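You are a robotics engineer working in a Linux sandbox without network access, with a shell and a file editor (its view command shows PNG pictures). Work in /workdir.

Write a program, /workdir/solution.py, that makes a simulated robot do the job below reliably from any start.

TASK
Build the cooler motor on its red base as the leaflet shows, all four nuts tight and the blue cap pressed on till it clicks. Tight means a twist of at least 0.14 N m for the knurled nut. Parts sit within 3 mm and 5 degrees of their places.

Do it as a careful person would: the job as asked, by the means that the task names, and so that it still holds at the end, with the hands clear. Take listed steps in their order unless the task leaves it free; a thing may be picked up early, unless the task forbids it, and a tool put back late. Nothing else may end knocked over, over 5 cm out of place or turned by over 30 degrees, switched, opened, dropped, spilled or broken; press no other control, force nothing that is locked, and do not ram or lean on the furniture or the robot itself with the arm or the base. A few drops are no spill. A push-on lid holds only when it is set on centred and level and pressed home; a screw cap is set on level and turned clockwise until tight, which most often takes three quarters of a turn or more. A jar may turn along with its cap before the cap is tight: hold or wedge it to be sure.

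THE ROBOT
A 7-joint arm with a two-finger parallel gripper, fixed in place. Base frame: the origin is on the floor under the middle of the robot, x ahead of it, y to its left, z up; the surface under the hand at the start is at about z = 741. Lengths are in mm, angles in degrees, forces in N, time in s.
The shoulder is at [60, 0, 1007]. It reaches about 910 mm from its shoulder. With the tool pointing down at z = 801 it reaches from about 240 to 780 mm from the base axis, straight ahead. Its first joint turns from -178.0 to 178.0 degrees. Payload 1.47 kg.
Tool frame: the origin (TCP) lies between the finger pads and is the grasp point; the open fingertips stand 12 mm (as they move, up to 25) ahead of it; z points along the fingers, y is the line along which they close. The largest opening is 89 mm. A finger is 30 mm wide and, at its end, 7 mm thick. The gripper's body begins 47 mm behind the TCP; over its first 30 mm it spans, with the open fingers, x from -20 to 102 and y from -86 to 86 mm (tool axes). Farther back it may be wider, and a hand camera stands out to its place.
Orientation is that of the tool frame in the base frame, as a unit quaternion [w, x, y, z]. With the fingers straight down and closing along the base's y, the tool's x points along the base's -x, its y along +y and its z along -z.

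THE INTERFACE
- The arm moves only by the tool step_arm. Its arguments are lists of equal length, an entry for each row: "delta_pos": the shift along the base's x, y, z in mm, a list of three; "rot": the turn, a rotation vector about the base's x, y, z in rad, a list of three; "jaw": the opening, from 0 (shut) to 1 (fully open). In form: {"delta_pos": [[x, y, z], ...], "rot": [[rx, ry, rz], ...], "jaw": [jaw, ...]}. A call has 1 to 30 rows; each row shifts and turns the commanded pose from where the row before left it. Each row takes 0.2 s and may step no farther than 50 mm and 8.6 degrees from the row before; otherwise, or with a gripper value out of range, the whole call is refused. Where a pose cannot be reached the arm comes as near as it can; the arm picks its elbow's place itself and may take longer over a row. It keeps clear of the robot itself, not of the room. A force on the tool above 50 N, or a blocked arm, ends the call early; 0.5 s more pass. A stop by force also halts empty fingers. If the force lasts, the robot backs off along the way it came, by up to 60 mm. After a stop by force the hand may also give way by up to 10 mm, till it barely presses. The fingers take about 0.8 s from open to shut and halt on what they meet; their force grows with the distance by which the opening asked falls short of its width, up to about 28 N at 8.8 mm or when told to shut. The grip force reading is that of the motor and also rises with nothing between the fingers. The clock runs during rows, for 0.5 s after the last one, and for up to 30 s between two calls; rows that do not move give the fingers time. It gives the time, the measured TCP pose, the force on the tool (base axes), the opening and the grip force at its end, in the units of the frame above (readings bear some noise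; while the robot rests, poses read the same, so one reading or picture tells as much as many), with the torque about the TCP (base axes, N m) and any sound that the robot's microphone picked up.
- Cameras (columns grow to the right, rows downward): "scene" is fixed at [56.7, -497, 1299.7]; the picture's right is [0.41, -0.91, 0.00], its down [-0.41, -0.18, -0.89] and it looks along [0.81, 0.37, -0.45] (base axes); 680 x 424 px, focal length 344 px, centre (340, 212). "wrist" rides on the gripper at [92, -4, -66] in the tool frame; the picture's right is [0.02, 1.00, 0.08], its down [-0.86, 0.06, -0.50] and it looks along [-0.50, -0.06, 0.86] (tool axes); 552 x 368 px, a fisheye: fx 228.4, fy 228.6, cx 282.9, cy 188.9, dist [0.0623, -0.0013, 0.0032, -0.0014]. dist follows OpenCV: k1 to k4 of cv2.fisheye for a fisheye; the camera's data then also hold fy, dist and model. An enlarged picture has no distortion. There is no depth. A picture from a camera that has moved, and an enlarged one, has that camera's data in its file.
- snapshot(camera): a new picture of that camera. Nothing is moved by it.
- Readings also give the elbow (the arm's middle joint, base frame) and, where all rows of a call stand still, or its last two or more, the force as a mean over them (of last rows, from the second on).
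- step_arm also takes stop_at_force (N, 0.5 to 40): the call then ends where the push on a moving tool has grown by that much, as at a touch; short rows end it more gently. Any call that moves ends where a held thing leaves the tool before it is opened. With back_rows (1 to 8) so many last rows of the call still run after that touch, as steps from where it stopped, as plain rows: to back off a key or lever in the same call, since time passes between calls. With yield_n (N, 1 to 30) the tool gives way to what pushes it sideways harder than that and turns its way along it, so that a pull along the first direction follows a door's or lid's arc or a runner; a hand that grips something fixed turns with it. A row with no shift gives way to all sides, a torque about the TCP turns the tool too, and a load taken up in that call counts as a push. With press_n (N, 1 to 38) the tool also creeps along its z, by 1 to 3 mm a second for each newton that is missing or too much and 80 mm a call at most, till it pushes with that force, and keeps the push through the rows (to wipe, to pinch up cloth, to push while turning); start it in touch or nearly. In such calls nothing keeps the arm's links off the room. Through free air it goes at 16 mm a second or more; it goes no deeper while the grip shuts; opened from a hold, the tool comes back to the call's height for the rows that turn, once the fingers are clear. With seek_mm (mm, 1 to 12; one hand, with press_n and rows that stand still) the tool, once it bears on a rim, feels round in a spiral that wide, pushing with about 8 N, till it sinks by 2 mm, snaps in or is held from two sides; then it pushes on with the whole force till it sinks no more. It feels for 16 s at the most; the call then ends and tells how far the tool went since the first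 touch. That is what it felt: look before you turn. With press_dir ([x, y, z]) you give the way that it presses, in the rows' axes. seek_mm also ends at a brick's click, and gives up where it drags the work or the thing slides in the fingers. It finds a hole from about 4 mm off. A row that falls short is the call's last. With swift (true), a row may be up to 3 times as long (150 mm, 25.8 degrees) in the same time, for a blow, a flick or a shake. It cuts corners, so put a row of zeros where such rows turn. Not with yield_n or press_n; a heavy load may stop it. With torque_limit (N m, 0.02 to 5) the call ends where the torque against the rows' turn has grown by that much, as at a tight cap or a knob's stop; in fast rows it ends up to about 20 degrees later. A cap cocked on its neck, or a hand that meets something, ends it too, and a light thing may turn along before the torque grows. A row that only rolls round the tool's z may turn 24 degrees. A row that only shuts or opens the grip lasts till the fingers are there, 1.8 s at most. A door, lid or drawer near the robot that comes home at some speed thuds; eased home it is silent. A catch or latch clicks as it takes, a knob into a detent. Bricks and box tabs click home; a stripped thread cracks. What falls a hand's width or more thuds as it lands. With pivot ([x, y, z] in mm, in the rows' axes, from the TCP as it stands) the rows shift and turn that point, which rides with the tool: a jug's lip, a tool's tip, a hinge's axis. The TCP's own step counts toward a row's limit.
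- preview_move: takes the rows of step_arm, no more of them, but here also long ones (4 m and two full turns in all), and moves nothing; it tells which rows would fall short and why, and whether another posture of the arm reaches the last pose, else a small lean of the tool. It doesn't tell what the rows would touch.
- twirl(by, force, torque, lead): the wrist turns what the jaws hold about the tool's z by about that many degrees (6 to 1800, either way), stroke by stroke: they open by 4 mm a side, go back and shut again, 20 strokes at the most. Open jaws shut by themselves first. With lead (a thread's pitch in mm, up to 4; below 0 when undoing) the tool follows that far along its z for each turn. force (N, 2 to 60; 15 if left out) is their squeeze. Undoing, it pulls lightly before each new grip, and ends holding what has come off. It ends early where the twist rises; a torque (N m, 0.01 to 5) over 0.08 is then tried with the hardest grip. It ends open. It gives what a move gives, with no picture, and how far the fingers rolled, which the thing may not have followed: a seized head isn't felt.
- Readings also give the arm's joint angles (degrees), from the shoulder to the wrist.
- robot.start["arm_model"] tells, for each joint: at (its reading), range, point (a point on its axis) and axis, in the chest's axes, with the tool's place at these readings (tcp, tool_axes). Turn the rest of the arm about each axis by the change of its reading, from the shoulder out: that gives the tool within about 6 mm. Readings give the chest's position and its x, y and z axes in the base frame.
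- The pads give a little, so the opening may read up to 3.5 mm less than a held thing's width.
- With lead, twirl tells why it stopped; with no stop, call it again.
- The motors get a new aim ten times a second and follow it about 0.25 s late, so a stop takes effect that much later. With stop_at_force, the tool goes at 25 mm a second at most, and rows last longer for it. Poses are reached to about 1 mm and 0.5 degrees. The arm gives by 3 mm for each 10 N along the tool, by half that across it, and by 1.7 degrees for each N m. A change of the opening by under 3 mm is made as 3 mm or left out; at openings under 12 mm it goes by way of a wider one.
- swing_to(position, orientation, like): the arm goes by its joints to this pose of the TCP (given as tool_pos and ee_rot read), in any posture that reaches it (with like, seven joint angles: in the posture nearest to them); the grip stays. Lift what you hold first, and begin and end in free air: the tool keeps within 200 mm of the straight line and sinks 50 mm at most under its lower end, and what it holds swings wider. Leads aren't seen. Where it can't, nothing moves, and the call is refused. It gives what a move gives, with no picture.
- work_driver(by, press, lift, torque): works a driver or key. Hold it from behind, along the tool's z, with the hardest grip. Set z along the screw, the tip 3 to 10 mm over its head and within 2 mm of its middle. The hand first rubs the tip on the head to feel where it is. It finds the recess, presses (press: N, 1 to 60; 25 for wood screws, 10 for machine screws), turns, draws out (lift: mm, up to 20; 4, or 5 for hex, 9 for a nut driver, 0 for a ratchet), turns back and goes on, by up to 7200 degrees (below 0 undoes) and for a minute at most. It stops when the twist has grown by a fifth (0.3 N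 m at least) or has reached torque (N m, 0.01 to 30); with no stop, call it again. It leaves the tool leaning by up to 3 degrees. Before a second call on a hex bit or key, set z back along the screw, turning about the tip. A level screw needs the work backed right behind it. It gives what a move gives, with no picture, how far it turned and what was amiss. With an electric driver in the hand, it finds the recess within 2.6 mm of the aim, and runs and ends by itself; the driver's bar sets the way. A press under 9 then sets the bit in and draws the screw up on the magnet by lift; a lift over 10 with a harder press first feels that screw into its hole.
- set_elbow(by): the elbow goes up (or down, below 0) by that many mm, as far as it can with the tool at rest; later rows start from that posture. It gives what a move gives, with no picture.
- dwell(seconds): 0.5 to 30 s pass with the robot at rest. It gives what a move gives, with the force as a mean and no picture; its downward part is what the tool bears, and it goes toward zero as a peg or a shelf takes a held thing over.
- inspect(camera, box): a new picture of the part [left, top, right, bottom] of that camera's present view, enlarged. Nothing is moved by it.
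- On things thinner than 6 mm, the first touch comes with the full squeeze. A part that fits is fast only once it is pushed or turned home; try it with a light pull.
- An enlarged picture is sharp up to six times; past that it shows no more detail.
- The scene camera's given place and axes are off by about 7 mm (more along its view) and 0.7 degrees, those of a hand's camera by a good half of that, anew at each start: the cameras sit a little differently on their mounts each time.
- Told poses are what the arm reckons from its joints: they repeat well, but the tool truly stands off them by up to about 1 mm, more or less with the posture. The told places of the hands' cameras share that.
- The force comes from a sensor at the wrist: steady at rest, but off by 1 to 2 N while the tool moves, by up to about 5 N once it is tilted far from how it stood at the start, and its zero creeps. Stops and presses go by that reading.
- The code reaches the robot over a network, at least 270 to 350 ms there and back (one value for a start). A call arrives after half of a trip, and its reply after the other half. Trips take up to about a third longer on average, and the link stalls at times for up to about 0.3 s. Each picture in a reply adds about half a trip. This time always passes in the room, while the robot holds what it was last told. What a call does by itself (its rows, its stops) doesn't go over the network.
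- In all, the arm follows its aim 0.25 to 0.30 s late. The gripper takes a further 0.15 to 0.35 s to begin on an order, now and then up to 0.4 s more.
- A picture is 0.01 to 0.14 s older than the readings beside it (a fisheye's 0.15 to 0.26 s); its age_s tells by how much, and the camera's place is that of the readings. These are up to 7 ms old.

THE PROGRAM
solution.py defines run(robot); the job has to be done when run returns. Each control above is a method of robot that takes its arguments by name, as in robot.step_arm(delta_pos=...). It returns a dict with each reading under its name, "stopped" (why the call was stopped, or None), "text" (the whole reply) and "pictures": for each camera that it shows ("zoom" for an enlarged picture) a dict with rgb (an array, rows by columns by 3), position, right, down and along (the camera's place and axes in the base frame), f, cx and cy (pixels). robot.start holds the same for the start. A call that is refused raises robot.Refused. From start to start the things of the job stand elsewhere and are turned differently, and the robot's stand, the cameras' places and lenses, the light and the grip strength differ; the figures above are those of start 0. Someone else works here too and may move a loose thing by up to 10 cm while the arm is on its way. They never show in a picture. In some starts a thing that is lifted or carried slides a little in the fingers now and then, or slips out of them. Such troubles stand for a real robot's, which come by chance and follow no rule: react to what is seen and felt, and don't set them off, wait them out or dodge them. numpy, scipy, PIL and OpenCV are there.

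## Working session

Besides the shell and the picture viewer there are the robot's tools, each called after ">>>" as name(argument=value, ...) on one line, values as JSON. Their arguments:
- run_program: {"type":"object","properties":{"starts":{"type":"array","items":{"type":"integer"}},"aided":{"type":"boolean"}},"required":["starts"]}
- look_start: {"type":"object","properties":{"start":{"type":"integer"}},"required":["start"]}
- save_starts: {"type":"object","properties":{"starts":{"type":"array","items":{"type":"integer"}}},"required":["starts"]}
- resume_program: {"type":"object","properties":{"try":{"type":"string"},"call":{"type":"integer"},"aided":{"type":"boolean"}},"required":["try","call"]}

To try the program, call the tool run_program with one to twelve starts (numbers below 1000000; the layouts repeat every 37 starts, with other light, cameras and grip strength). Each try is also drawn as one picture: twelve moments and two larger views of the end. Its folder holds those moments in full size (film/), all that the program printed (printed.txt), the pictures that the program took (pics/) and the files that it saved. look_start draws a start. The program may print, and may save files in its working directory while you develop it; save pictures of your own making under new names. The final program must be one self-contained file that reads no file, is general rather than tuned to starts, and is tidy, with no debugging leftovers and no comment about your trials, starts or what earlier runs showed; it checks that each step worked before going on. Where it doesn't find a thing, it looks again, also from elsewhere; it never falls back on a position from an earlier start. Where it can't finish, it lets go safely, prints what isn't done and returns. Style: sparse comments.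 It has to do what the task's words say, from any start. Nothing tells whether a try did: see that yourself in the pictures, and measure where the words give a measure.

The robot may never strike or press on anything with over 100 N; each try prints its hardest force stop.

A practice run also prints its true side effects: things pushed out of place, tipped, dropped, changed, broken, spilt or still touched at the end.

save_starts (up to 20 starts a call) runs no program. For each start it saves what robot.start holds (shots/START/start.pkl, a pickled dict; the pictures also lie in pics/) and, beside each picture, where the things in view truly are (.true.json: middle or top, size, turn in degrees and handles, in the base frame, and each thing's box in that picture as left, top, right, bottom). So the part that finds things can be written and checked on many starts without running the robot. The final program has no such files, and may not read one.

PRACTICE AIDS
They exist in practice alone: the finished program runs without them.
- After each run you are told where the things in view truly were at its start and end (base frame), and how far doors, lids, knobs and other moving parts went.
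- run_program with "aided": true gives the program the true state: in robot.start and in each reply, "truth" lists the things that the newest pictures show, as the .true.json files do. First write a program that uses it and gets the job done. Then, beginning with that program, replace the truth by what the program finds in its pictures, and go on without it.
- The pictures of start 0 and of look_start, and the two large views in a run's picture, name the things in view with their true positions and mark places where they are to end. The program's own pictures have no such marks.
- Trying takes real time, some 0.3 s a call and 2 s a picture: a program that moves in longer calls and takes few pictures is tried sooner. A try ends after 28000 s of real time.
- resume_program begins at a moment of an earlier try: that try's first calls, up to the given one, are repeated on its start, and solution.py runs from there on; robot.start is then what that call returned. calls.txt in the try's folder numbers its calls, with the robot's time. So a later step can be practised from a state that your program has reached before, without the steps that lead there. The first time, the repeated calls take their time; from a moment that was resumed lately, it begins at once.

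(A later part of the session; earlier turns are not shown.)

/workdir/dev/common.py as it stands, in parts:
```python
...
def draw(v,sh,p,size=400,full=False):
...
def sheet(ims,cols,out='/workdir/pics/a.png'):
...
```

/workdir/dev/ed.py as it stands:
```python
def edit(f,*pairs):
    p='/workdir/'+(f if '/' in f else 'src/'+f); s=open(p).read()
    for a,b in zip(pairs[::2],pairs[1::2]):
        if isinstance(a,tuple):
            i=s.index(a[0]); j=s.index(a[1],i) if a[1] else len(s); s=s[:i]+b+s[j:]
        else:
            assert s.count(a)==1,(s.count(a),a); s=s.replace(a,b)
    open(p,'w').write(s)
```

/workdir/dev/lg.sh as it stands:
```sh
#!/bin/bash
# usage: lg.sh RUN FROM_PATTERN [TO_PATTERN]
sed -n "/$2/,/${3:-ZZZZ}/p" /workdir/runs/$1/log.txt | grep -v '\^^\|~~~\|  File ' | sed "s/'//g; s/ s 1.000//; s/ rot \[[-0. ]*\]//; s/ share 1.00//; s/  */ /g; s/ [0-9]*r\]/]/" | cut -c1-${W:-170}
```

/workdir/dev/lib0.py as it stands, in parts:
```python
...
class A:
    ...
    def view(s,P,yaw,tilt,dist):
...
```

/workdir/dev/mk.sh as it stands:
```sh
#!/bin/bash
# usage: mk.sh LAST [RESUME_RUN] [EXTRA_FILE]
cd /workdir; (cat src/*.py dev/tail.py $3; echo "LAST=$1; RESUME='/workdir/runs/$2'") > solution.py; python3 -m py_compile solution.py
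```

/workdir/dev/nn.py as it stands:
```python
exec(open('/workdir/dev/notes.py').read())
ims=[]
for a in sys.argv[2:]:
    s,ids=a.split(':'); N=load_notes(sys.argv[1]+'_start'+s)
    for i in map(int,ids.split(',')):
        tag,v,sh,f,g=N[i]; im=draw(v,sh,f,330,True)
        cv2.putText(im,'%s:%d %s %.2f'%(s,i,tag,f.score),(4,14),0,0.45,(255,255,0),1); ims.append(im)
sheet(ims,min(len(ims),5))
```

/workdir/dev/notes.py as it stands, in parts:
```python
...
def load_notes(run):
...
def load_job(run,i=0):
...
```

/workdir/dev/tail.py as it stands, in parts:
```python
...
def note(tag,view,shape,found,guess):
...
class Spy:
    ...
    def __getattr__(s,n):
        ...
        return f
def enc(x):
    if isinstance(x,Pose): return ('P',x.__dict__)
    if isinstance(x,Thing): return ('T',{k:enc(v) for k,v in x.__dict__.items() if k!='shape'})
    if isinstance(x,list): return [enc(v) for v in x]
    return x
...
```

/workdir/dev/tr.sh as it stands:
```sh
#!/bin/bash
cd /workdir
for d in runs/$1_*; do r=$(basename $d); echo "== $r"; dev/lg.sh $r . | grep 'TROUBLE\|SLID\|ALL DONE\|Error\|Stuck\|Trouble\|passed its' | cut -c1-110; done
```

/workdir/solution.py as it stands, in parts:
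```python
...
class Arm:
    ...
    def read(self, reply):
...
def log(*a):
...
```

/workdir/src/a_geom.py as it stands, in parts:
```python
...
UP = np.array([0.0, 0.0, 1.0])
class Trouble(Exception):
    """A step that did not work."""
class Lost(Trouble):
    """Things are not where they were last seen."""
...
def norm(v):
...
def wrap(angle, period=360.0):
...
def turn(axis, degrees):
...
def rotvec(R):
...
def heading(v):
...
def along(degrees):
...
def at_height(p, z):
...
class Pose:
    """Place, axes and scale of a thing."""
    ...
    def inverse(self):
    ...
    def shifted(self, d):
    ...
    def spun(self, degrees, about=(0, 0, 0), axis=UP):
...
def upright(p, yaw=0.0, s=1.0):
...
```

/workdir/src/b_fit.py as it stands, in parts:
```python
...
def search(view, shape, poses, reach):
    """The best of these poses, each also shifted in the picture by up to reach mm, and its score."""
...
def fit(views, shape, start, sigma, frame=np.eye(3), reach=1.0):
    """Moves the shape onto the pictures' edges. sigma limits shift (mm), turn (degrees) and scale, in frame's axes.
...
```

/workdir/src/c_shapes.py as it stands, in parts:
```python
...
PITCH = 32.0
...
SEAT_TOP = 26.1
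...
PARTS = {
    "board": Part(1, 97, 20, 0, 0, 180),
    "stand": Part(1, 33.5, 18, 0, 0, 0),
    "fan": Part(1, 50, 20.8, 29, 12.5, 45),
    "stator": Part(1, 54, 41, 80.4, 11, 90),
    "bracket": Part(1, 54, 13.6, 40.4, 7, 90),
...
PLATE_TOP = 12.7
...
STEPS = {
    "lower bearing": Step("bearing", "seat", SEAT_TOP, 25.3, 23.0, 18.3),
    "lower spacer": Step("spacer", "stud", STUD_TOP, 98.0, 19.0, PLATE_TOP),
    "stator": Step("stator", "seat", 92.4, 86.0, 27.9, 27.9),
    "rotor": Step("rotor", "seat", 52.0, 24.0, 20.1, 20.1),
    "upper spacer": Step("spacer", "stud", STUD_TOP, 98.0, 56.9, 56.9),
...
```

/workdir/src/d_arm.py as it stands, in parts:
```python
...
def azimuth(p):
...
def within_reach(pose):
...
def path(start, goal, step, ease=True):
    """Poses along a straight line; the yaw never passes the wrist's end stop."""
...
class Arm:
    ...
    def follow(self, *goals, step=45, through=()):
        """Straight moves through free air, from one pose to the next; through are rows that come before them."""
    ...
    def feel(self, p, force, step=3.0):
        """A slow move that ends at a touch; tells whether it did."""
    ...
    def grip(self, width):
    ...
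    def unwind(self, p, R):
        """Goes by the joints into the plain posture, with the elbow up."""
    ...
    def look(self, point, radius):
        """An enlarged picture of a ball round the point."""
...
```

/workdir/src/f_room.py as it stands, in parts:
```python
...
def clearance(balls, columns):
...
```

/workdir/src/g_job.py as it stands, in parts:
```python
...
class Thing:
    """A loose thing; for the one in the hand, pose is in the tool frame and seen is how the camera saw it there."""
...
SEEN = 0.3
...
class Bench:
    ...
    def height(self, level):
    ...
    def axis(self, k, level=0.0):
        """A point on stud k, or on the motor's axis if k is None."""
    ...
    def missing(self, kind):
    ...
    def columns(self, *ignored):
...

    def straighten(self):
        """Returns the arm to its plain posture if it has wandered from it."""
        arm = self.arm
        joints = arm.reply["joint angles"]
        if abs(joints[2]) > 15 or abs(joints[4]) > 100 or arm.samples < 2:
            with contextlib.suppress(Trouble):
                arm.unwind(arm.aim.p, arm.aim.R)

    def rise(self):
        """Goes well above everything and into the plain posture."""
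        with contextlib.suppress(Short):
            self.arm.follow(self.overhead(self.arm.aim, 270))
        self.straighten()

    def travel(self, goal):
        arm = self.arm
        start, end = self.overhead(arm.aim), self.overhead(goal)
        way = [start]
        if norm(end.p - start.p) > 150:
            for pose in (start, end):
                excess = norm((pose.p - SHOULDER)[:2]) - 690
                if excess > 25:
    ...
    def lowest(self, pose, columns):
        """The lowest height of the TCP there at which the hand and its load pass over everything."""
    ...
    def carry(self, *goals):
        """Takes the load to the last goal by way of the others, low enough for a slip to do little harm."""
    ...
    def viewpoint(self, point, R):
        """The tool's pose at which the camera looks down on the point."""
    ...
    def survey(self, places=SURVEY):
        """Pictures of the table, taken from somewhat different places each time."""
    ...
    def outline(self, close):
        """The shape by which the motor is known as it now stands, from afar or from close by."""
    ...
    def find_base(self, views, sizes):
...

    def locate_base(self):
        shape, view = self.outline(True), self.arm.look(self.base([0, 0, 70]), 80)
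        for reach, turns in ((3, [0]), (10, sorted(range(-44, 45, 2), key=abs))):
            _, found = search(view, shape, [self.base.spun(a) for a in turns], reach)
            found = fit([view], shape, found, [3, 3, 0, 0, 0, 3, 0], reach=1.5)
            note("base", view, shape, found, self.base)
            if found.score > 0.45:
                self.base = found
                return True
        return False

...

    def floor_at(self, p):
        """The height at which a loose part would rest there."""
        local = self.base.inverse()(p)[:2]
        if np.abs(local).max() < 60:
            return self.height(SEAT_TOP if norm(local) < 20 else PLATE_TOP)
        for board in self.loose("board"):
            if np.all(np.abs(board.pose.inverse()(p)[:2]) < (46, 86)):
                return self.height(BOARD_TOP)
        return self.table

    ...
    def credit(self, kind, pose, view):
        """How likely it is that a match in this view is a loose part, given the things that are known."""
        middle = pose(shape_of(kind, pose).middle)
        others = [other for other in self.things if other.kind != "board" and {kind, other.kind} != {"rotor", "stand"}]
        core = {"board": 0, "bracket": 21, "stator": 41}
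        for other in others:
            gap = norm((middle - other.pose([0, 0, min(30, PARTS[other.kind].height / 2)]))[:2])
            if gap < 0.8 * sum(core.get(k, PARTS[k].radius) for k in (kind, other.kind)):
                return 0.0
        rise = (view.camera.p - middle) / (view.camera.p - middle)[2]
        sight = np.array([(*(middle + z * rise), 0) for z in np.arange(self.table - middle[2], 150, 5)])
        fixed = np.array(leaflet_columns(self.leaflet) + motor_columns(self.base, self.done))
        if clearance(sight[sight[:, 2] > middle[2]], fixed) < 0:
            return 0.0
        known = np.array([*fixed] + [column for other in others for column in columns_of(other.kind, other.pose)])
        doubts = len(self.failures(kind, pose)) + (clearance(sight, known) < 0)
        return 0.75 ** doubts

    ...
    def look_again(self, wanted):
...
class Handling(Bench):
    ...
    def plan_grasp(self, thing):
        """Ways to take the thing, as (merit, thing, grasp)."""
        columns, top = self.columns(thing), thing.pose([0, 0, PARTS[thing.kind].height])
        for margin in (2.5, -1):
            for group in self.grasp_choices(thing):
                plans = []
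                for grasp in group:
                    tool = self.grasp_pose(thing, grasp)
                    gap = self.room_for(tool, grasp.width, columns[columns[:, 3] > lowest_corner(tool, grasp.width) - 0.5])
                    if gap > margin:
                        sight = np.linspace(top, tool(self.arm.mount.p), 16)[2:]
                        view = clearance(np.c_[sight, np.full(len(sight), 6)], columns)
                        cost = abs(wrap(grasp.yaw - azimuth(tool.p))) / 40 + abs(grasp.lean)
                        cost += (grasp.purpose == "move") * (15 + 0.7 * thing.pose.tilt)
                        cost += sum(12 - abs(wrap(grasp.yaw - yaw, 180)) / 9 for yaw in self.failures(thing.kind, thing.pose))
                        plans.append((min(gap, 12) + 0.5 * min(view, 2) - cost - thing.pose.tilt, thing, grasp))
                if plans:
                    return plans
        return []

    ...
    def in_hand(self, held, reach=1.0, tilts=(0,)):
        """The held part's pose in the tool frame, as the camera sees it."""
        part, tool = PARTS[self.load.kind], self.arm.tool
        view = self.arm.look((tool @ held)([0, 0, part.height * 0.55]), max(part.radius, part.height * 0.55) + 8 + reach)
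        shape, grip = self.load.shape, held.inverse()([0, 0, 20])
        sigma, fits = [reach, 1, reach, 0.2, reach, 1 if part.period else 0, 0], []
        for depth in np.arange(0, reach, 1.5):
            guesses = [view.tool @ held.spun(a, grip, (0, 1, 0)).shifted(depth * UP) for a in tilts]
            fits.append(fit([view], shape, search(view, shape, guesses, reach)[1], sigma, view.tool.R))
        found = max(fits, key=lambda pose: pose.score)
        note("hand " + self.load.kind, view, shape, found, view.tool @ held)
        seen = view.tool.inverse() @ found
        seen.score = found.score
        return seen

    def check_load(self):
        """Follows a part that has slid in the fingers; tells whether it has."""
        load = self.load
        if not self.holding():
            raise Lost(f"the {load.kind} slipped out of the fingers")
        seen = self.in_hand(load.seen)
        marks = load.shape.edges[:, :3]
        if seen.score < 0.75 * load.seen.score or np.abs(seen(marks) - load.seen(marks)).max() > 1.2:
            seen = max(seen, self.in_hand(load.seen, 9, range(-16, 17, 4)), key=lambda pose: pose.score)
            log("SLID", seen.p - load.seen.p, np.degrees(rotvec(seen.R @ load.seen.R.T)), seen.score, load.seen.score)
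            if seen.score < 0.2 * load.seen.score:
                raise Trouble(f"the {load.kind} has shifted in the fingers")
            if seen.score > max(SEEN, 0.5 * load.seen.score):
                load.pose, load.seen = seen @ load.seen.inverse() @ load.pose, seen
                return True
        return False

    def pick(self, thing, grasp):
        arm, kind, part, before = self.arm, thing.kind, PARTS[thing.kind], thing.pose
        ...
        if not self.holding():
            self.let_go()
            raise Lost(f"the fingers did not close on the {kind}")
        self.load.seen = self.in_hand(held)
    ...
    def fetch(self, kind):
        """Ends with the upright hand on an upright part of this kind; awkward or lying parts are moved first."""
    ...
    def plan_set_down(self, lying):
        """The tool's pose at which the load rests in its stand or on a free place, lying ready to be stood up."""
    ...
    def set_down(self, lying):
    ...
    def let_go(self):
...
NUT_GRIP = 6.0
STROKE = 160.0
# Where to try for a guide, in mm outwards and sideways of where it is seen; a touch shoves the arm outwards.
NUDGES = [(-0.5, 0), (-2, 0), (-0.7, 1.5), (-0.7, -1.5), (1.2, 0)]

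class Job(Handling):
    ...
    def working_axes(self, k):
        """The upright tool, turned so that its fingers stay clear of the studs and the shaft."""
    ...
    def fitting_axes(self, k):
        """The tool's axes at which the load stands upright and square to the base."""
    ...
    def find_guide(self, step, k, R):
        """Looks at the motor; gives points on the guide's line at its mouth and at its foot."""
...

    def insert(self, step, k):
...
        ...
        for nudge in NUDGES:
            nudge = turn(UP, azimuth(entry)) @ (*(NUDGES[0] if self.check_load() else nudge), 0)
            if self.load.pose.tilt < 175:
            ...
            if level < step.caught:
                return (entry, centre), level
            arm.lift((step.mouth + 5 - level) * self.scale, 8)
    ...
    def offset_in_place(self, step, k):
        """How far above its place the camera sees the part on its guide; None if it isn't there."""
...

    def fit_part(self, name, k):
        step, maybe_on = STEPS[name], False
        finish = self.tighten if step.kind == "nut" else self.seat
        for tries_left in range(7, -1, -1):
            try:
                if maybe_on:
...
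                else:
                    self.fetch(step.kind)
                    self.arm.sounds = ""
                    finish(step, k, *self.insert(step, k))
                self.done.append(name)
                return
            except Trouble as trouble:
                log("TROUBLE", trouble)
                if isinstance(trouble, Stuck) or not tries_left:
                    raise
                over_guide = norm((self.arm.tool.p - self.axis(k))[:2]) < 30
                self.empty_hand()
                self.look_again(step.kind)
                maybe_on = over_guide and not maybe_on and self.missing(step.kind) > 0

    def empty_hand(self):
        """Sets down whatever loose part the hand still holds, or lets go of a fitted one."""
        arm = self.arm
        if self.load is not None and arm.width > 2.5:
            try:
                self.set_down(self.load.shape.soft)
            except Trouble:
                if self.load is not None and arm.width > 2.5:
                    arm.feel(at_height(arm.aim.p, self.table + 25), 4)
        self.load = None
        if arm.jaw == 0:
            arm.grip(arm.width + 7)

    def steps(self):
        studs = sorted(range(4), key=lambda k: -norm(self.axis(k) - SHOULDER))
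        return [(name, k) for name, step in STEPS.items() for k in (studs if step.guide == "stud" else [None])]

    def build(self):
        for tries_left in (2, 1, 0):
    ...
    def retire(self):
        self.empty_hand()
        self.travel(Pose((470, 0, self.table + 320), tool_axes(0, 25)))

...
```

View /workdir/pics/a.png

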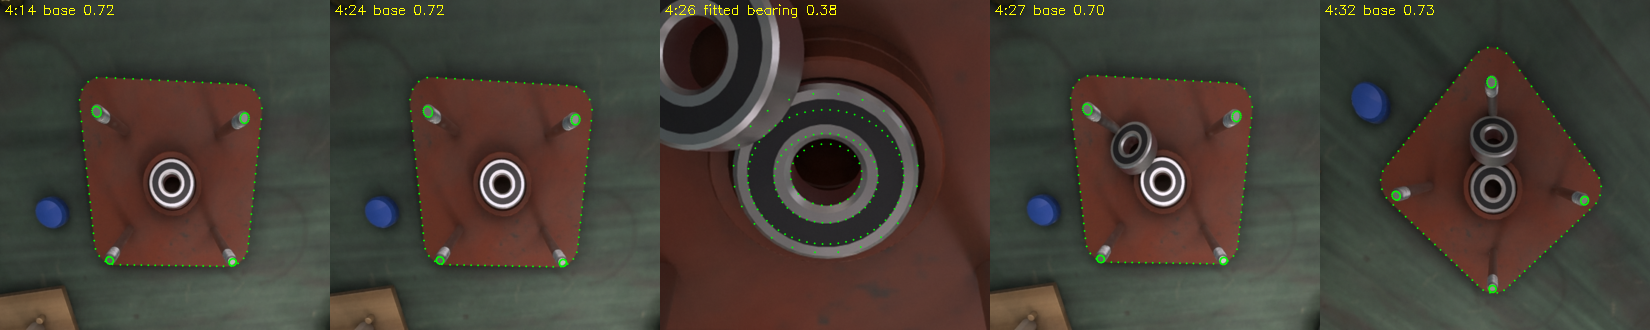

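View /workdir/runs/026_start4/film.png

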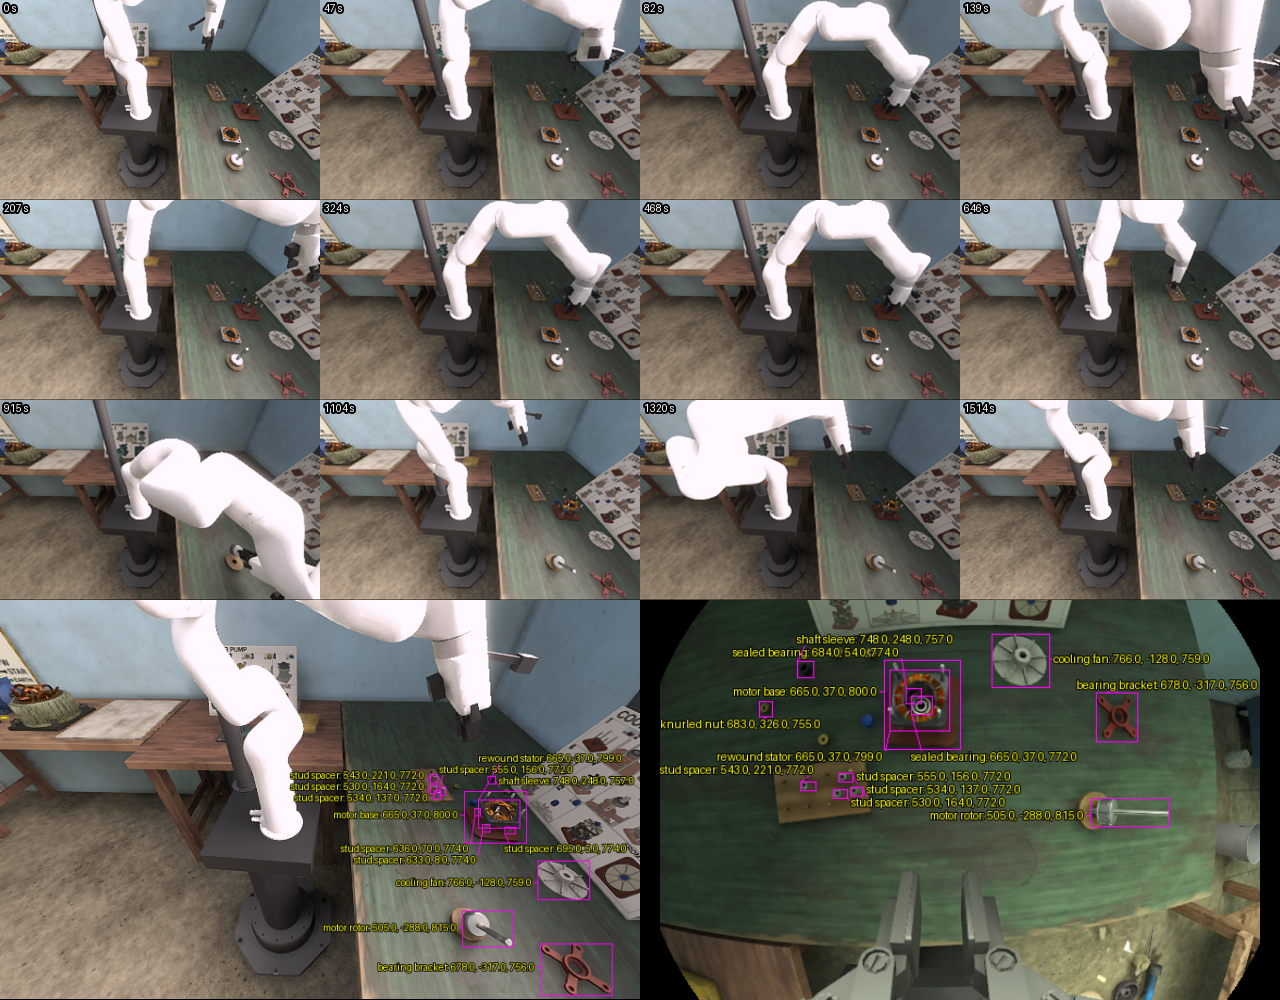

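```bash
cd /workdir && cat > /tmp/q.py <<'EOF'
import glob,re
tot=sw=0
for d in sorted(glob.glob('runs/026_*')):
    calls={int(l.split()[0]):l.split()[-1] for l in open(d+'/calls.txt') if l[0].isdigit()}
    L=open(d+'/log.txt').read().split('\n')
    for a,b in zip(L,L[1:]):
        if '] carry' in a and ' base score' in b:
            i=int(a[1:].split()[0]); j=int(b[1:].split()[0]); tot+=1; sw+=any(calls[c]=='swing_to' for c in range(i,j+1))
    g=0;kind=''
    for l in L:
        if '] pick' in l: kind=l.split('pick')[1].split()[0]
        if '] grip' in l: g=int(l.split()[1][:-1])
        if 'SLIP True' in l: print(d[9:],kind,int(l.split()[1][:-1])-g,l.split('True')[1])
print(tot,sw)
EOF
python3 /tmp/q.py; grep -h 'set_elbow' -r dev/*.py runs/0[01]*/solution.py | head -3; sed -n 1,40p dev/notes.py
```

```text
start11 nut 7  [557.1 -25.5 947.2] [557.17 -25.61 954.71]
start11 nut 3  [738.  -38.4 875.8] [556.89 -25.53 954.78]
start11 nut 2  [707.1  49.3 872.7] [554.15 -79.87 954.86]
start11 nut 3  [707.7  49.3 881.7] [554.17 -79.74 954.87]
start11 fan 4  [ 683.1 -384.9  819.5] [ 540.25 -432.44  809.86]
start12 nut 4  [596.4 106.8 867.1] [596.    40.98 942.54]
start12 nut 7  [543.2  21.9 837.4] [596.85  37.11 943.48]
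start12 fan 4  [ 655.  -265.   802.9] [ 651.07 -263.13  798.03]
start4 bearing 11  [658.9  37.1 813.9] [659.4   37.32 806.36]
start4 bearing 3  [687.3 134.5 850.7] [583.69  41.62 951.88]
start4 bearing 33  [526.2  24.3 827. ] [515.94  23.76 794.88]
start4 bearing 3  [547.9  35.2 804.4] [583.68  41.72 952.16]
start4 rotor 4  [514.7 -78.2 889.9] [ 583.63   41.85 1039.87]
172 9
exec(open('/workdir/dev/common.py').read())
def V_(v):
    p=dict(v['pic'])
    if p['rgb'].ndim<3: p['rgb']=cv2.imdecode(p['rgb'],1)
    return View(p,P_(v['tool']),P_(v['mount']),v['w'])
def stream(f):
    f=open(glob.glob(f)[0],'rb'); out=[]
    while True:
        try: x=pickle.load(f)
        except Exception: return out
        out+=x if isinstance(x,list) else [x]
def load_notes(run):
    N=stream(f'/workdir/runs/{run}/notes.pkl'); out=[]
    for tag,v,sh,f,g in N:
        s=object.__new__(Shape); s.__dict__.update(sh)
        fo=P_(f); fo.score=f.get('score',0)
        out.append((tag,V_(v),s,fo,P_(g)))
    return out
if __name__=='__main__' and len(sys.argv)>2 and sys.argv[0].endswith('notes.py'):
    N=load_notes(sys.argv[1]); ids=[int(a) for a in sys.argv[2:]]
    ims=[]
    for i in ids:
        tag,v,s,f,g=N[i]; im=draw(v,s,f,500 if len(ids)<=3 else 380,True)
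        cv2.putText(im,'%d %s %.2f'%(i,tag,f.score),(4,14),0,0.45,(255,255,0),1); ims.append(im)
    sheet(ims,min(len(ids),4))
def load_kept(run):
    K=stream(f'/workdir/runs/{run}/kept.pkl')
    return [(t,[V_(v) for v in vs]) for t,vs in K]
def dec(x):
    if isinstance(x,tuple) and len(x)==2 and isinstance(x[0],str) and x[0] in ('P','T'):
        o=object.__new__(Pose if x[0]=='P' else Thing); o.__dict__.update({k:dec(v) for k,v in x[1].items()}); return o
    if isinstance(x,list): return [dec(v) for v in x]
    return x
def load_job(run,i=0):
    st=pickle.load(open(f'/workdir/runs/{run}/states.pkl','rb')); st=st[sorted(st)[i]]
    job=object.__new__(Job); job.refuted=[]; job.arm=object.__new__(Arm)
    job.arm.mount,job.arm.told_mount=dec(st.pop('mounts')); job.arm.slant=st.pop('slant',(0,0)); job.__dict__.update({k:dec(v) for k,v in st.items()})
    return job
```

```bash
cd /workdir && python3 dev/nn.py 026 4:72,73,74,75 && cp pics/a.png pics/b.png && python3 dev/nn.py 023 1:49,50,51 6:57,58 && python3 -c "
import cv2,numpy as np
a,b=cv2.imread('pics/a.png'),cv2.imread('pics/b.png'); w=max(a.shape[1],b.shape[1])
cv2.imwrite('pics/a.png',np.vstack([np.pad(x,((0,0),(0,w-x.shape[1]),(0,0))) for x in (b,a)]))"
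```

```text
(no output)
```

View /workdir/pics/a.png

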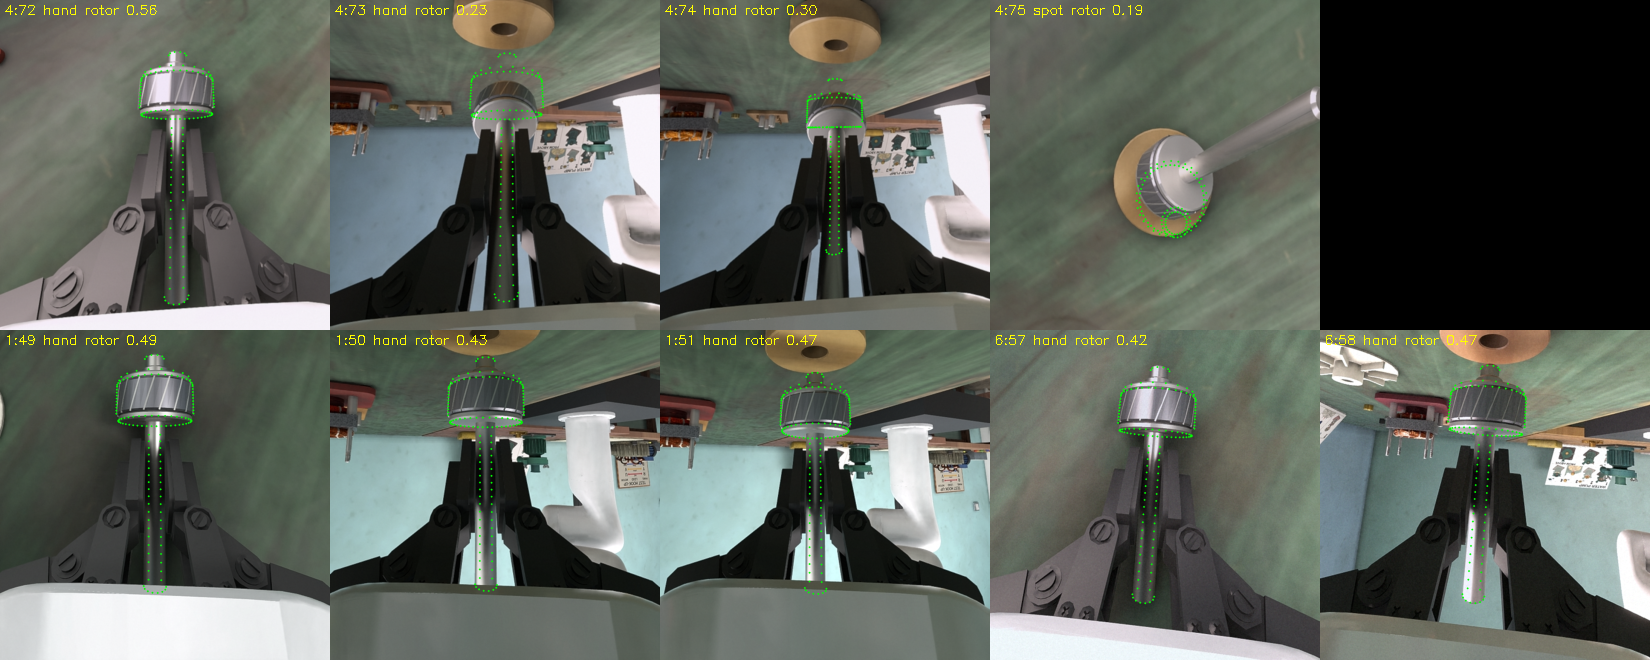

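```bash
cd /workdir && cp -r src /workdir/dev/src_026 && cat > /tmp/e.py <<'EOF'
import sys; sys.path.insert(0,'/workdir/dev')
from ed import edit
edit('g_job.py',
('''        shape, grip = self.load.shape, held.inverse()([0, 0, 20])''','''        note("hand "'''),
'''        shape, grip = self.load.shape, held.inverse()([0, 0, 20]) * UP
        sigma, fits = [reach, 1, reach, 0.2, reach, 1 if part.period else 0, 0], []
        for depth in np.arange(0, reach, 1.5):
            guesses = [view.tool @ held.spun(a, grip, (0, 1, 0)).shifted(depth * UP) for a in tilts]
            fits.append(fit([view], shape, search(view, shape, guesses, reach)[1], sigma, view.tool.R))
            fits[-1].score -= 0.02 * max(0.0, norm(fits[-1](grip) - view.tool(held(grip))) - 6)
        found = max(fits, key=lambda pose: pose.score)
''',
'''range(-16, 17, 4)''','''range(-40, 41, 4)''')
EOF
python3 /tmp/e.py
cat > dev/t1.py <<'EOF'
exec(open('/workdir/dev/notes.py').read())
import time
ims=[]
for run,i,kind in [('026_start4',74,'rotor'),('023_start1',51,'rotor'),('023_start6',64,'rotor'),('023_start6',94,'spacer'),('023_start6',100,'spacer'),('023_start6',105,'spacer'),('026_start4',17,'bearing'),('023_start6',66,'rotor')]+[(r,i,n[0].split()[1]) for r in ('026_start11','026_start12') for N in [load_notes(r)] for i,n in enumerate(N) if n[0].startswith('hand') and N[i-1][0]==n[0] and N[i-2][0]!='spot '+n[0].split()[1]]:
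    tag,v,sh,f,g=load_notes(run)[i]; job=load_job(run); job.load=Thing(kind,None); job.load.shape=sh; job.arm.tool=v.tool; job.arm.look=lambda *a:v
    held=v.tool.inverse()@g; t=time.time(); s=job.in_hand(held,9,range(-40,41,4)); gp=held.inverse()([0,0,20])*UP
    print(run,i,kind,'old %.2f new %.2f'%(f.score,s.score),(s(gp)-held(gp)).round(1),np.degrees(rotvec(s.R@held.R.T)).round(1),'%.1fs'%(time.time()-t))
    ims.append(draw(v,sh,v.tool@s,270,True))
sheet(ims,6)
EOF
python3 dev/t1.py
```

```text
Traceback (most recent call last):
  File "/workdir/dev/t1.py", line 6, in <module>
    held=v.tool.inverse()@g; t=time.time(); s=job.in_hand(held,9,range(-40,41,4)); gp=held.inverse()([0,0,20])*UP
                                              ~~~~~~~~~~~^^^^^^^^^^^^^^^^^^^^^^^^
  File "/workdir/src/g_job.py", line 429, in in_hand
    note("hand " + self.load.kind, view, shape, found, view.tool @ held)
    ^^^^
NameError: name 'note' is not defined. Did you mean: 'None'?
```

View /workdir/pics/a.png

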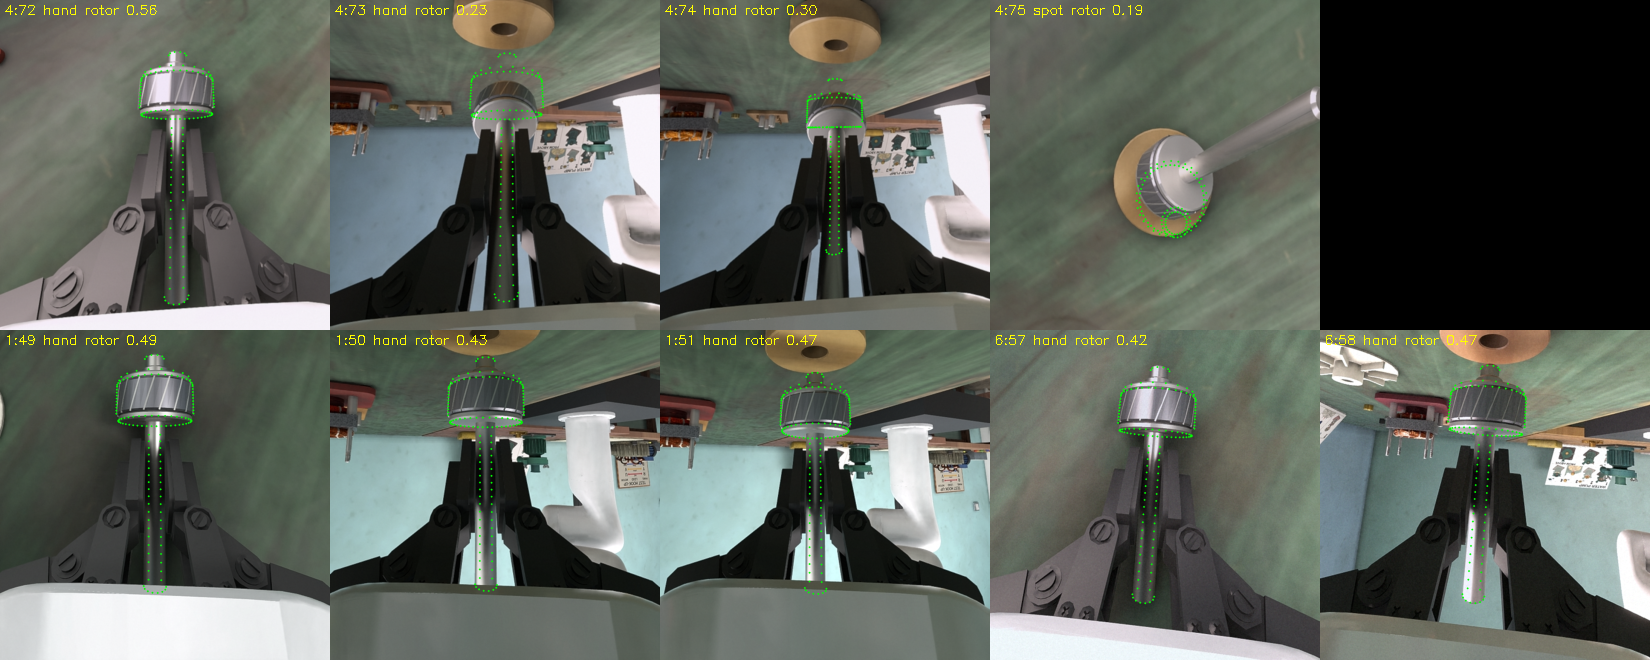

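```bash
cd /workdir && echo 'def note(*a): pass' >> dev/common.py && cat dev/common.py && python3 dev/t1.py
```

```text
import glob,pickle,sys,json,time
for f in sorted(glob.glob('/workdir/src/*.py')): exec(compile(open(f).read(),f,'exec'))
np.set_printoptions(suppress=True,precision=2,linewidth=170)
def P_(d): return Pose(d['p'],d['R'],d.get('s',1))
def load_survey(i):
    f=sorted(glob.glob(f'/workdir/runs/*_start{i}/survey.pkl'))[-1]
    log,truth=pickle.load(open(f,'rb')); V={}
    for tag,pic,tool,mount,w,rd in log:
        v=View(pic,P_(tool),P_(mount),w); v.read=P_(rd); V.setdefault(tag,[]).append(v)
    return V,truth
def mosaic(views,z,res=1.0):
    X,Y=np.meshgrid(np.arange(1000,350,-res),np.arange(560,-560,-res),indexing='ij')
    P=np.stack([X,Y,0*X+z],-1); out=np.zeros(X.shape+(3,),'f4'); best=np.full(X.shape,1e9)
    for v in views:
        d=np.linalg.norm(P[...,:2]-v.camera.p[:2],axis=-1); ok=v.shows(P)&(d<best)
        out[ok]=sample(v.rgb,v.project(P))[ok]; best[ok]=d[ok]
    return out.astype('u1')
def draw(v,sh,p,size=400,full=False):
    im=cv2.resize(v.rgb.astype('u1'),None,fx=2,fy=2,interpolation=cv2.INTER_CUBIC)
    uv=sh.seen_in(v,p)[1]
    if len(uv)<3: full=True
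    for u in uv: cv2.circle(im,tuple(np.round((u*2+.5)*8).astype(int).tolist()),20,(0,255,0),-1,cv2.LINE_AA,3)
    if full: return cv2.resize(im,(size,size),interpolation=cv2.INTER_AREA)
    c=np.clip((uv.min(0)+uv.max(0)),0,1100); h=(uv.max(0)-uv.min(0)).max()*1.25
    return cv2.resize(cv2.getRectSubPix(im,(int(2*h),int(2*h)),tuple(c.tolist())),(size,size),interpolation=cv2.INTER_AREA)
def sheet(ims,cols,out='/workdir/pics/a.png'):
    ims=list(ims)
    while len(ims)%cols: ims.append(np.zeros_like(ims[0]))
    cv2.imwrite(out,np.vstack([np.hstack(ims[i:i+cols]) for i in range(0,len(ims),cols)])[...,::-1])
def log(*a): print(*a)
def note(*a): pass
026_start4 74 rotor old 0.30 new 0.55 [-2.  -0.2  2.1] [ -0.  -40.9   0. ] 1.0s
023_start1 51 rotor old 0.47 new 0.50 [ 0.3  0.2 -0.3] [ 0.  -1.7  0. ] 1.0s
023_start6 64 rotor old 0.53 new 0.67 [ 0.8 -0.   1.9] [0.1 0.4 0. ] 0.9s
023_start6 94 spacer old 0.28 new 0.23 [-4.5  4.5  4.3] [ -0.  -40.8   0. ] 1.0s
023_start6 100 spacer old 0.52 new 0.51 [-5.3 -0.2  3.7] [-0.  -5.2 -0. ] 0.7s
023_start6 105 spacer old -0.00 new -1.16 [-49.    6.5  39.4] [  0.  -39.3  -0. ] 0.7s
026_start4 17 bearing old 0.80 new 0.80 [ 0.7 -0.  -1.4] [ -0.1 -11.7   0. ] 1.8s
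023_start6 66 rotor old 0.69 new 0.69 [-2.9 -0.   2.1] [-0.1 -0.3  0. ] 0.8s
026_start11 109 nut old 0.80 new 0.80 [-0.7  0.   2.2] [ 0.  -0.1 -0. ] 0.8s
026_start11 147 nut old 0.17 new 0.41 [-5.8  0.1  4.8] [-0.  23.1 -0. ] 0.6s
026_start12 40 stator old 0.64 new 0.63 [-0.2  0.2  5.1] [ 0.  -0.5 -0.3] 1.1s
```

View /workdir/pics/a.png

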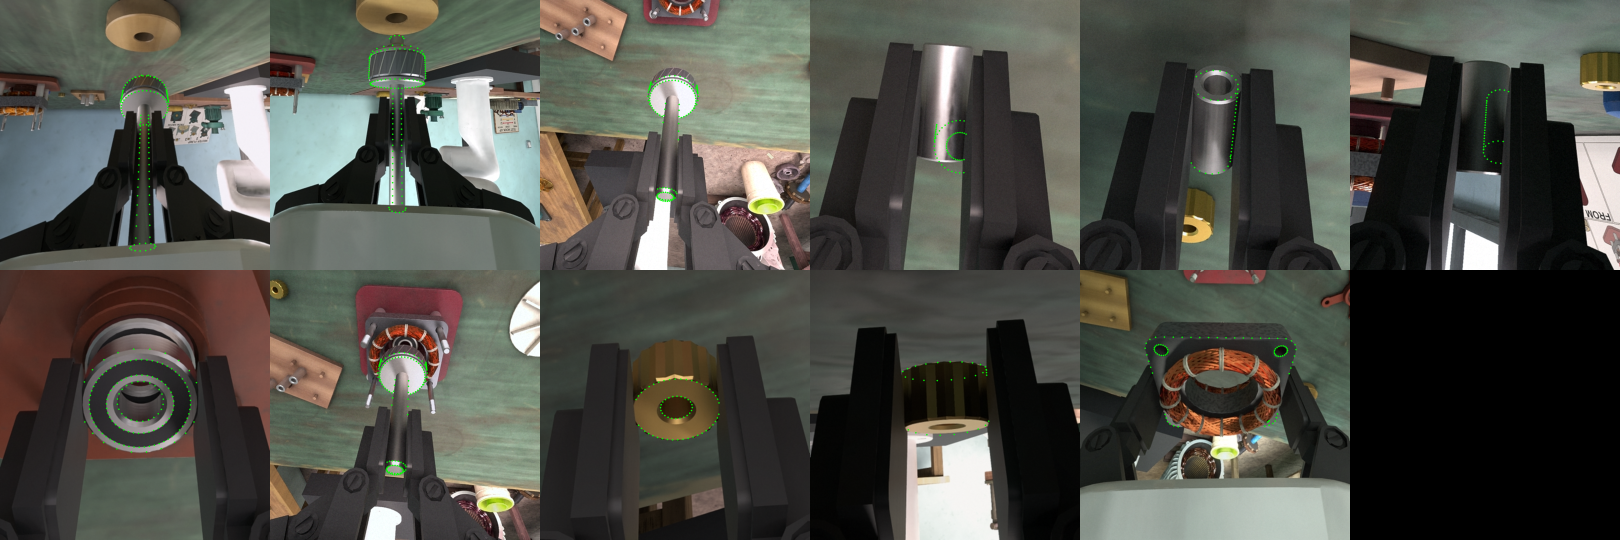

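```bash
cd /workdir && cat > /tmp/e.py <<'EOF'
import sys; sys.path.insert(0,'/workdir/dev')
from ed import edit
edit('g_job.py',
'range(-40, 41, 4)','range(-56, 57, 4)',
('''    def locate_base(self):''','''    def floor_at'''),
'''    def see_base(self, reach, turns=(0,)):
        shape, view = self.outline(True), self.arm.look(self.base([0, 0, 70]), 80)
        _, found = search(view, shape, [self.base.spun(a) for a in turns], reach)
        found = fit([view], shape, found, [3, 3, 0, 0, 0, 3, 0], reach=1.5)
        note("base" if reach > 2 else "recheck", view, shape, found, self.base)
        return found

    def hover(self, R):
        """Puts the camera over the motor and takes the base's pose afresh."""
        for again in (False, True):
            if again:
                found = self.find_base(self.survey(), [self.scale])
                self.base = upright(found.p, self.base.yaw + wrap(found.yaw - self.base.yaw, 90), self.scale)
            self.travel(self.viewpoint(self.base.p, R))
            for reach, turns in ((3, [0]), (10, sorted(range(-44, 45, 2), key=abs))):
                found = self.see_base(reach, turns)
                if found.score > 0.45:
                    self.base = found
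                    return
        raise Trouble("the base is not where it was")

    def on_base(self, p):
        return np.abs(self.base.inverse()(p)[:2]).max() < 60

''',
'''        local = self.base.inverse()(p)[:2]
        if np.abs(local).max() < 60:
            return self.height(SEAT_TOP if norm(local) < 20 else PLATE_TOP)
''','''        if self.on_base(p):
            return self.height(SEAT_TOP if norm((p - self.base.p)[:2]) < 20 else PLATE_TOP)
''',
'''        if clearance(sight[sight[:, 2] > middle[2]], fixed) < 0:
''','''        if clearance(sight[sight[:, 2] > middle[2]], fixed) < 0 or norm((middle - self.base.p)[:2]) < 3.5:
''',
'''                        cost += (grasp.purpose == "move") * (15 + 0.7 * thing.pose.tilt)
''','''                        cost += (grasp.purpose == "move") * (15 + 0.7 * thing.pose.tilt) - 250 * self.on_base(top)
''',
('''        with contextlib.suppress(Trouble):
            if self.check_load():''','''        self.let_go()
        self.things.append'''),
'''        with contextlib.suppress(Trouble):
            for _ in range(3 if load.kind == "rotor" or not load.shape.soft else 0):
                if not self.check_load():
                    break
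                tool = self.plan_set_down(lying)
                self.carry(tool.shifted(over))
        for nudge in [(0, 0, 0)] + into_stand * [r * along(tool.yaw + a) for r in (3.5, 7) for a in (0, 180, 90, 270)]:
            if arm.width < 2.5:
                raise Lost(f"the {load.kind} slipped out of the fingers")
            if any(nudge):
                arm.follow(Pose(at_height(arm.aim.p, tool.p[2]) + over, tool.R), tool.shifted(over + nudge))
            arm.feel(tool.p + nudge - 4 * UP, 3, 2.5)
            log("set down", (tool @ load.pose).p, arm.tool.p - tool.p, arm.reply["joint angles"], arm.force)
            if arm.tool.p[2] < tool.p[2] + 8:
                break
''',
('''    def insert(self, step, k):''','''            nudge = turn(UP, azimuth(entry))'''),
'''    def approach(self, point, R):
        """Carries the load to just over a point on the motor, round the motor rather than across it."""
        centre, goal = self.base.p, Pose(point - R @ self.load.pose.p, R)
        side = heading(self.arm.aim.p - centre)
        swing = wrap(heading(point - centre) - side) if norm((point - centre)[:2]) > PITCH else 0
        swing -= np.clip(swing, -40, 40)
        corners = np.linspace(side, side + swing, int(abs(swing) / 75 + 1.85))[1:]
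        self.carry(*[within_reach(Pose(at_height(centre + 115 * along(a), goal.p[2]), R)) for a in corners],
                   Pose(at_height(goal.p, max(goal.p[2], self.lowest(goal, self.columns()))), R))

    def insert(self, step, k, guide):
        """Puts the held part on its guide; gives the guide's line and the level that the part has reached."""
        arm = self.arm
        self.approach(at_height(guide[0], self.height(step.mouth + 12)), self.fitting_axes(k))
        base = self.see_base(2)
        sure = base.score > SEEN and norm(base.p - self.base.p) < 2 and not self.wandered()
        for tries, nudge in enumerate(NUDGES):
            if tries == 1 or not (tries or sure):
                guide = self.find_guide(step, k, self.fitting_axes(k))
            entry, centre = guide
''',
'return (entry, centre), level','return guide, level',
('''    def straighten(self):''','''    def rise(self):'''),
'''    def wandered(self):
        joints = self.arm.reply["joint angles"]
        return abs(joints[2]) > 15 or abs(joints[4]) > 100 or self.arm.samples < 2

    def straighten(self):
        """Returns the arm to its plain posture if it has wandered from it."""
        if self.wandered():
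            with contextlib.suppress(Trouble):
                self.arm.unwind(self.arm.aim.p, self.arm.aim.R)

''',
'NUDGES = [(-0.5, 0), (-2, 0),','NUDGES = [(-0.5, 0), (-0.8, 0), (-2, 0),',
('''    def fit_part(self, name, k):''','''    def steps(self):'''),
'''    def fit_part(self, name, k):
        """Fetches a part and fits it. After any trouble it looks again; a part lost over its guide may be on it."""
        step, maybe_on = STEPS[name], False
        finish = self.tighten if step.kind == "nut" else self.seat
        self.arm.sounds = ""
        for tries in range(TRIES):
            carried = False
            try:
                guide = self.find_guide(step, k, self.working_axes(k))
                seen_on = maybe_on and self.offset_in_place(step, k) is not None
                if tries and not seen_on:
                    self.look_again(step.kind)
                if maybe_on and (seen_on or self.missing(step.kind) > 0):
                    maybe_on = False
                    finish(step, k, self.find_guide(step, k, self.working_axes(k)), step.mouth)
                else:
                    self.fetch(step.kind)
                    carried = True
                    finish(step, k, *self.insert(step, k, guide))
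                self.done.append(name)
                return
            except Trouble as trouble:
                log("TROUBLE", trouble)
                over_guide = norm((self.arm.tool.p - self.axis(k))[:2]) < 30
                maybe_on |= carried and over_guide
                self.empty_hand(self.height(step.mouth) if over_guide else 0)
                if isinstance(trouble, Stuck) or tries == TRIES - 1:
                    raise

    def empty_hand(self, mouth):
        """Sets down a loose part that the hand still holds; one below the guide's mouth is let go where it is."""
        arm = self.arm
        if self.load is not None and arm.width > 2.5 and (arm.tool @ self.load.pose).p[2] > mouth:
            try:
                self.set_down(self.load.shape.soft)
            except Trouble:
                if self.load is not None and arm.width > 2.5:
                    arm.feel(at_height(arm.aim.p, self.table + 25), 4)
        self.load = None
        if arm.jaw == 0:
            arm.grip(arm.width + 7)

''',
'''        self.empty_hand()
        self.travel(Pose((470''','''        self.travel(Pose((470''',
'''STROKE = 160.0
''','''STROKE = 160.0
TRIES = 14
''')
EOF
python3 /tmp/e.py
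cat > dev/inj.py <<'EOF'
RATE=0.22
class Inject(Spy):
    """Opens the fingers at a random moment of a carry, to exercise the recovery."""
    job=None; left=None; cur=None
    def step_arm(s,**k):
        f=Spy.__getattr__(s,'step_arm'); job=Inject.job; n=len(k['jaw'])
        if job is None or job.load is None or job.load.seen is None or k['jaw'][0]>0: return f(**k)
        if s.cur is not job.load:
            s.cur=job.load; s.left=int(RNG.integers(3,34)) if RNG.random()<RATE*(1 if job.load.kind in ('spacer',) else 1.3) else None
        if s.left is None or 'stop_at_force' in k: return f(**k)
        if s.left>=n-1: s.left=max(0,s.left-n); return f(**k)
        i=s.left; s.left=None; m=min(n,i+4); w=min(1,(job.arm.width+7)/88.7)
        log('INJECT',job.load.kind)
        o=f(delta_pos=k['delta_pos'][:m]+[[0,0,0]]*2*(m<i+4 and m<29),rot=k['rot'][:m]+[[0,0,0]]*2*(m<i+4 and m<29),jaw=[0]*i+[w]*(m-i)+[w]*2*(m<i+4 and m<29))
        o=f(delta_pos=[[0,0,0]],rot=[[0,0,0]],jaw=[0]); o['stopped']='the held thing left the tool'
        return o
_init=Bench.__init__
def init(self,robot):
    global RNG
    RNG=np.random.default_rng(int(abs(robot.start['pictures']['scene']['position'][0])*1000+robot.start['time']*10))
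    _init(self,Inject(robot.r)); Inject.job=self
Bench.__init__=init
TRIES=7
EOF
grep -n "truth" dev/tail.py | cut -c1-80
```

```text
18:            extra={a:b for a,b in o.items() if b is not None and a not in ('t
```

```bash
cd /workdir && python3 - <<'EOF'
import sys; sys.path.insert(0,'/workdir/dev')
from ed import edit
edit('dev/tail.py',
'''            extra={a:b for a,b in o.items() if b is not None''','''            for t in o.get('truth') or []: TRUE[(t['name'],)+tuple(np.round(np.array(t['centre'])/4).astype(int))]=t
            extra={a:b for a,b in o.items() if b is not None''',
'''def enc(x):''','''TRUE={}
_la=Bench.look_again
def la(self,wanted):
    TRUE.clear(); _la(self,wanted)
    mids=[(t,t.pose([0,0,PARTS[t.kind].height/2])) for t in self.things]; hit=set()
    for t in TRUE.values():
        c=np.array(t['centre']); n=t['name'].split()[-1].replace('block','stand')
        if n not in PARTS: continue
        m=[id(a) for a,p in mids if a.kind==n and norm(p-c)<6]; hit|=set(m)
        on=min(norm((c-self.axis(k))[:2]) for k in (None,0,1,2,3))<4
        tilt=t.get('tilt') or 0
        if not on and (not m or min(abs(tilt-a) for a in (0,90,100,180*(n in ('spacer','nut','sleeve','bearing'))))>6):
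            log('ODD' if m else 'UNSEEN',n,c[:2].round(),'level',round(c[2]-self.table),'tilt',round(tilt),'from base',self.base.inverse()(c)[:2].round())
    for a,p in mids:
        if TRUE and id(a) not in hit: log('PHANTOM',a.kind,p.round(),round(a.pose.tilt),a.pose.score)
Bench.look_again=la
def enc(x):''')
EOF
sed -i 's/TROUBLE\\|SLID/TROUBLE\\|SLID\\|UNSEEN\\|ODD\\|PHANTOM/' dev/tr.sh; dev/mk.sh 20 "" dev/inj.py; rm -rf runs/00[1-9]_*/pics runs/01*_*/pics
```

```text
(no output)
```

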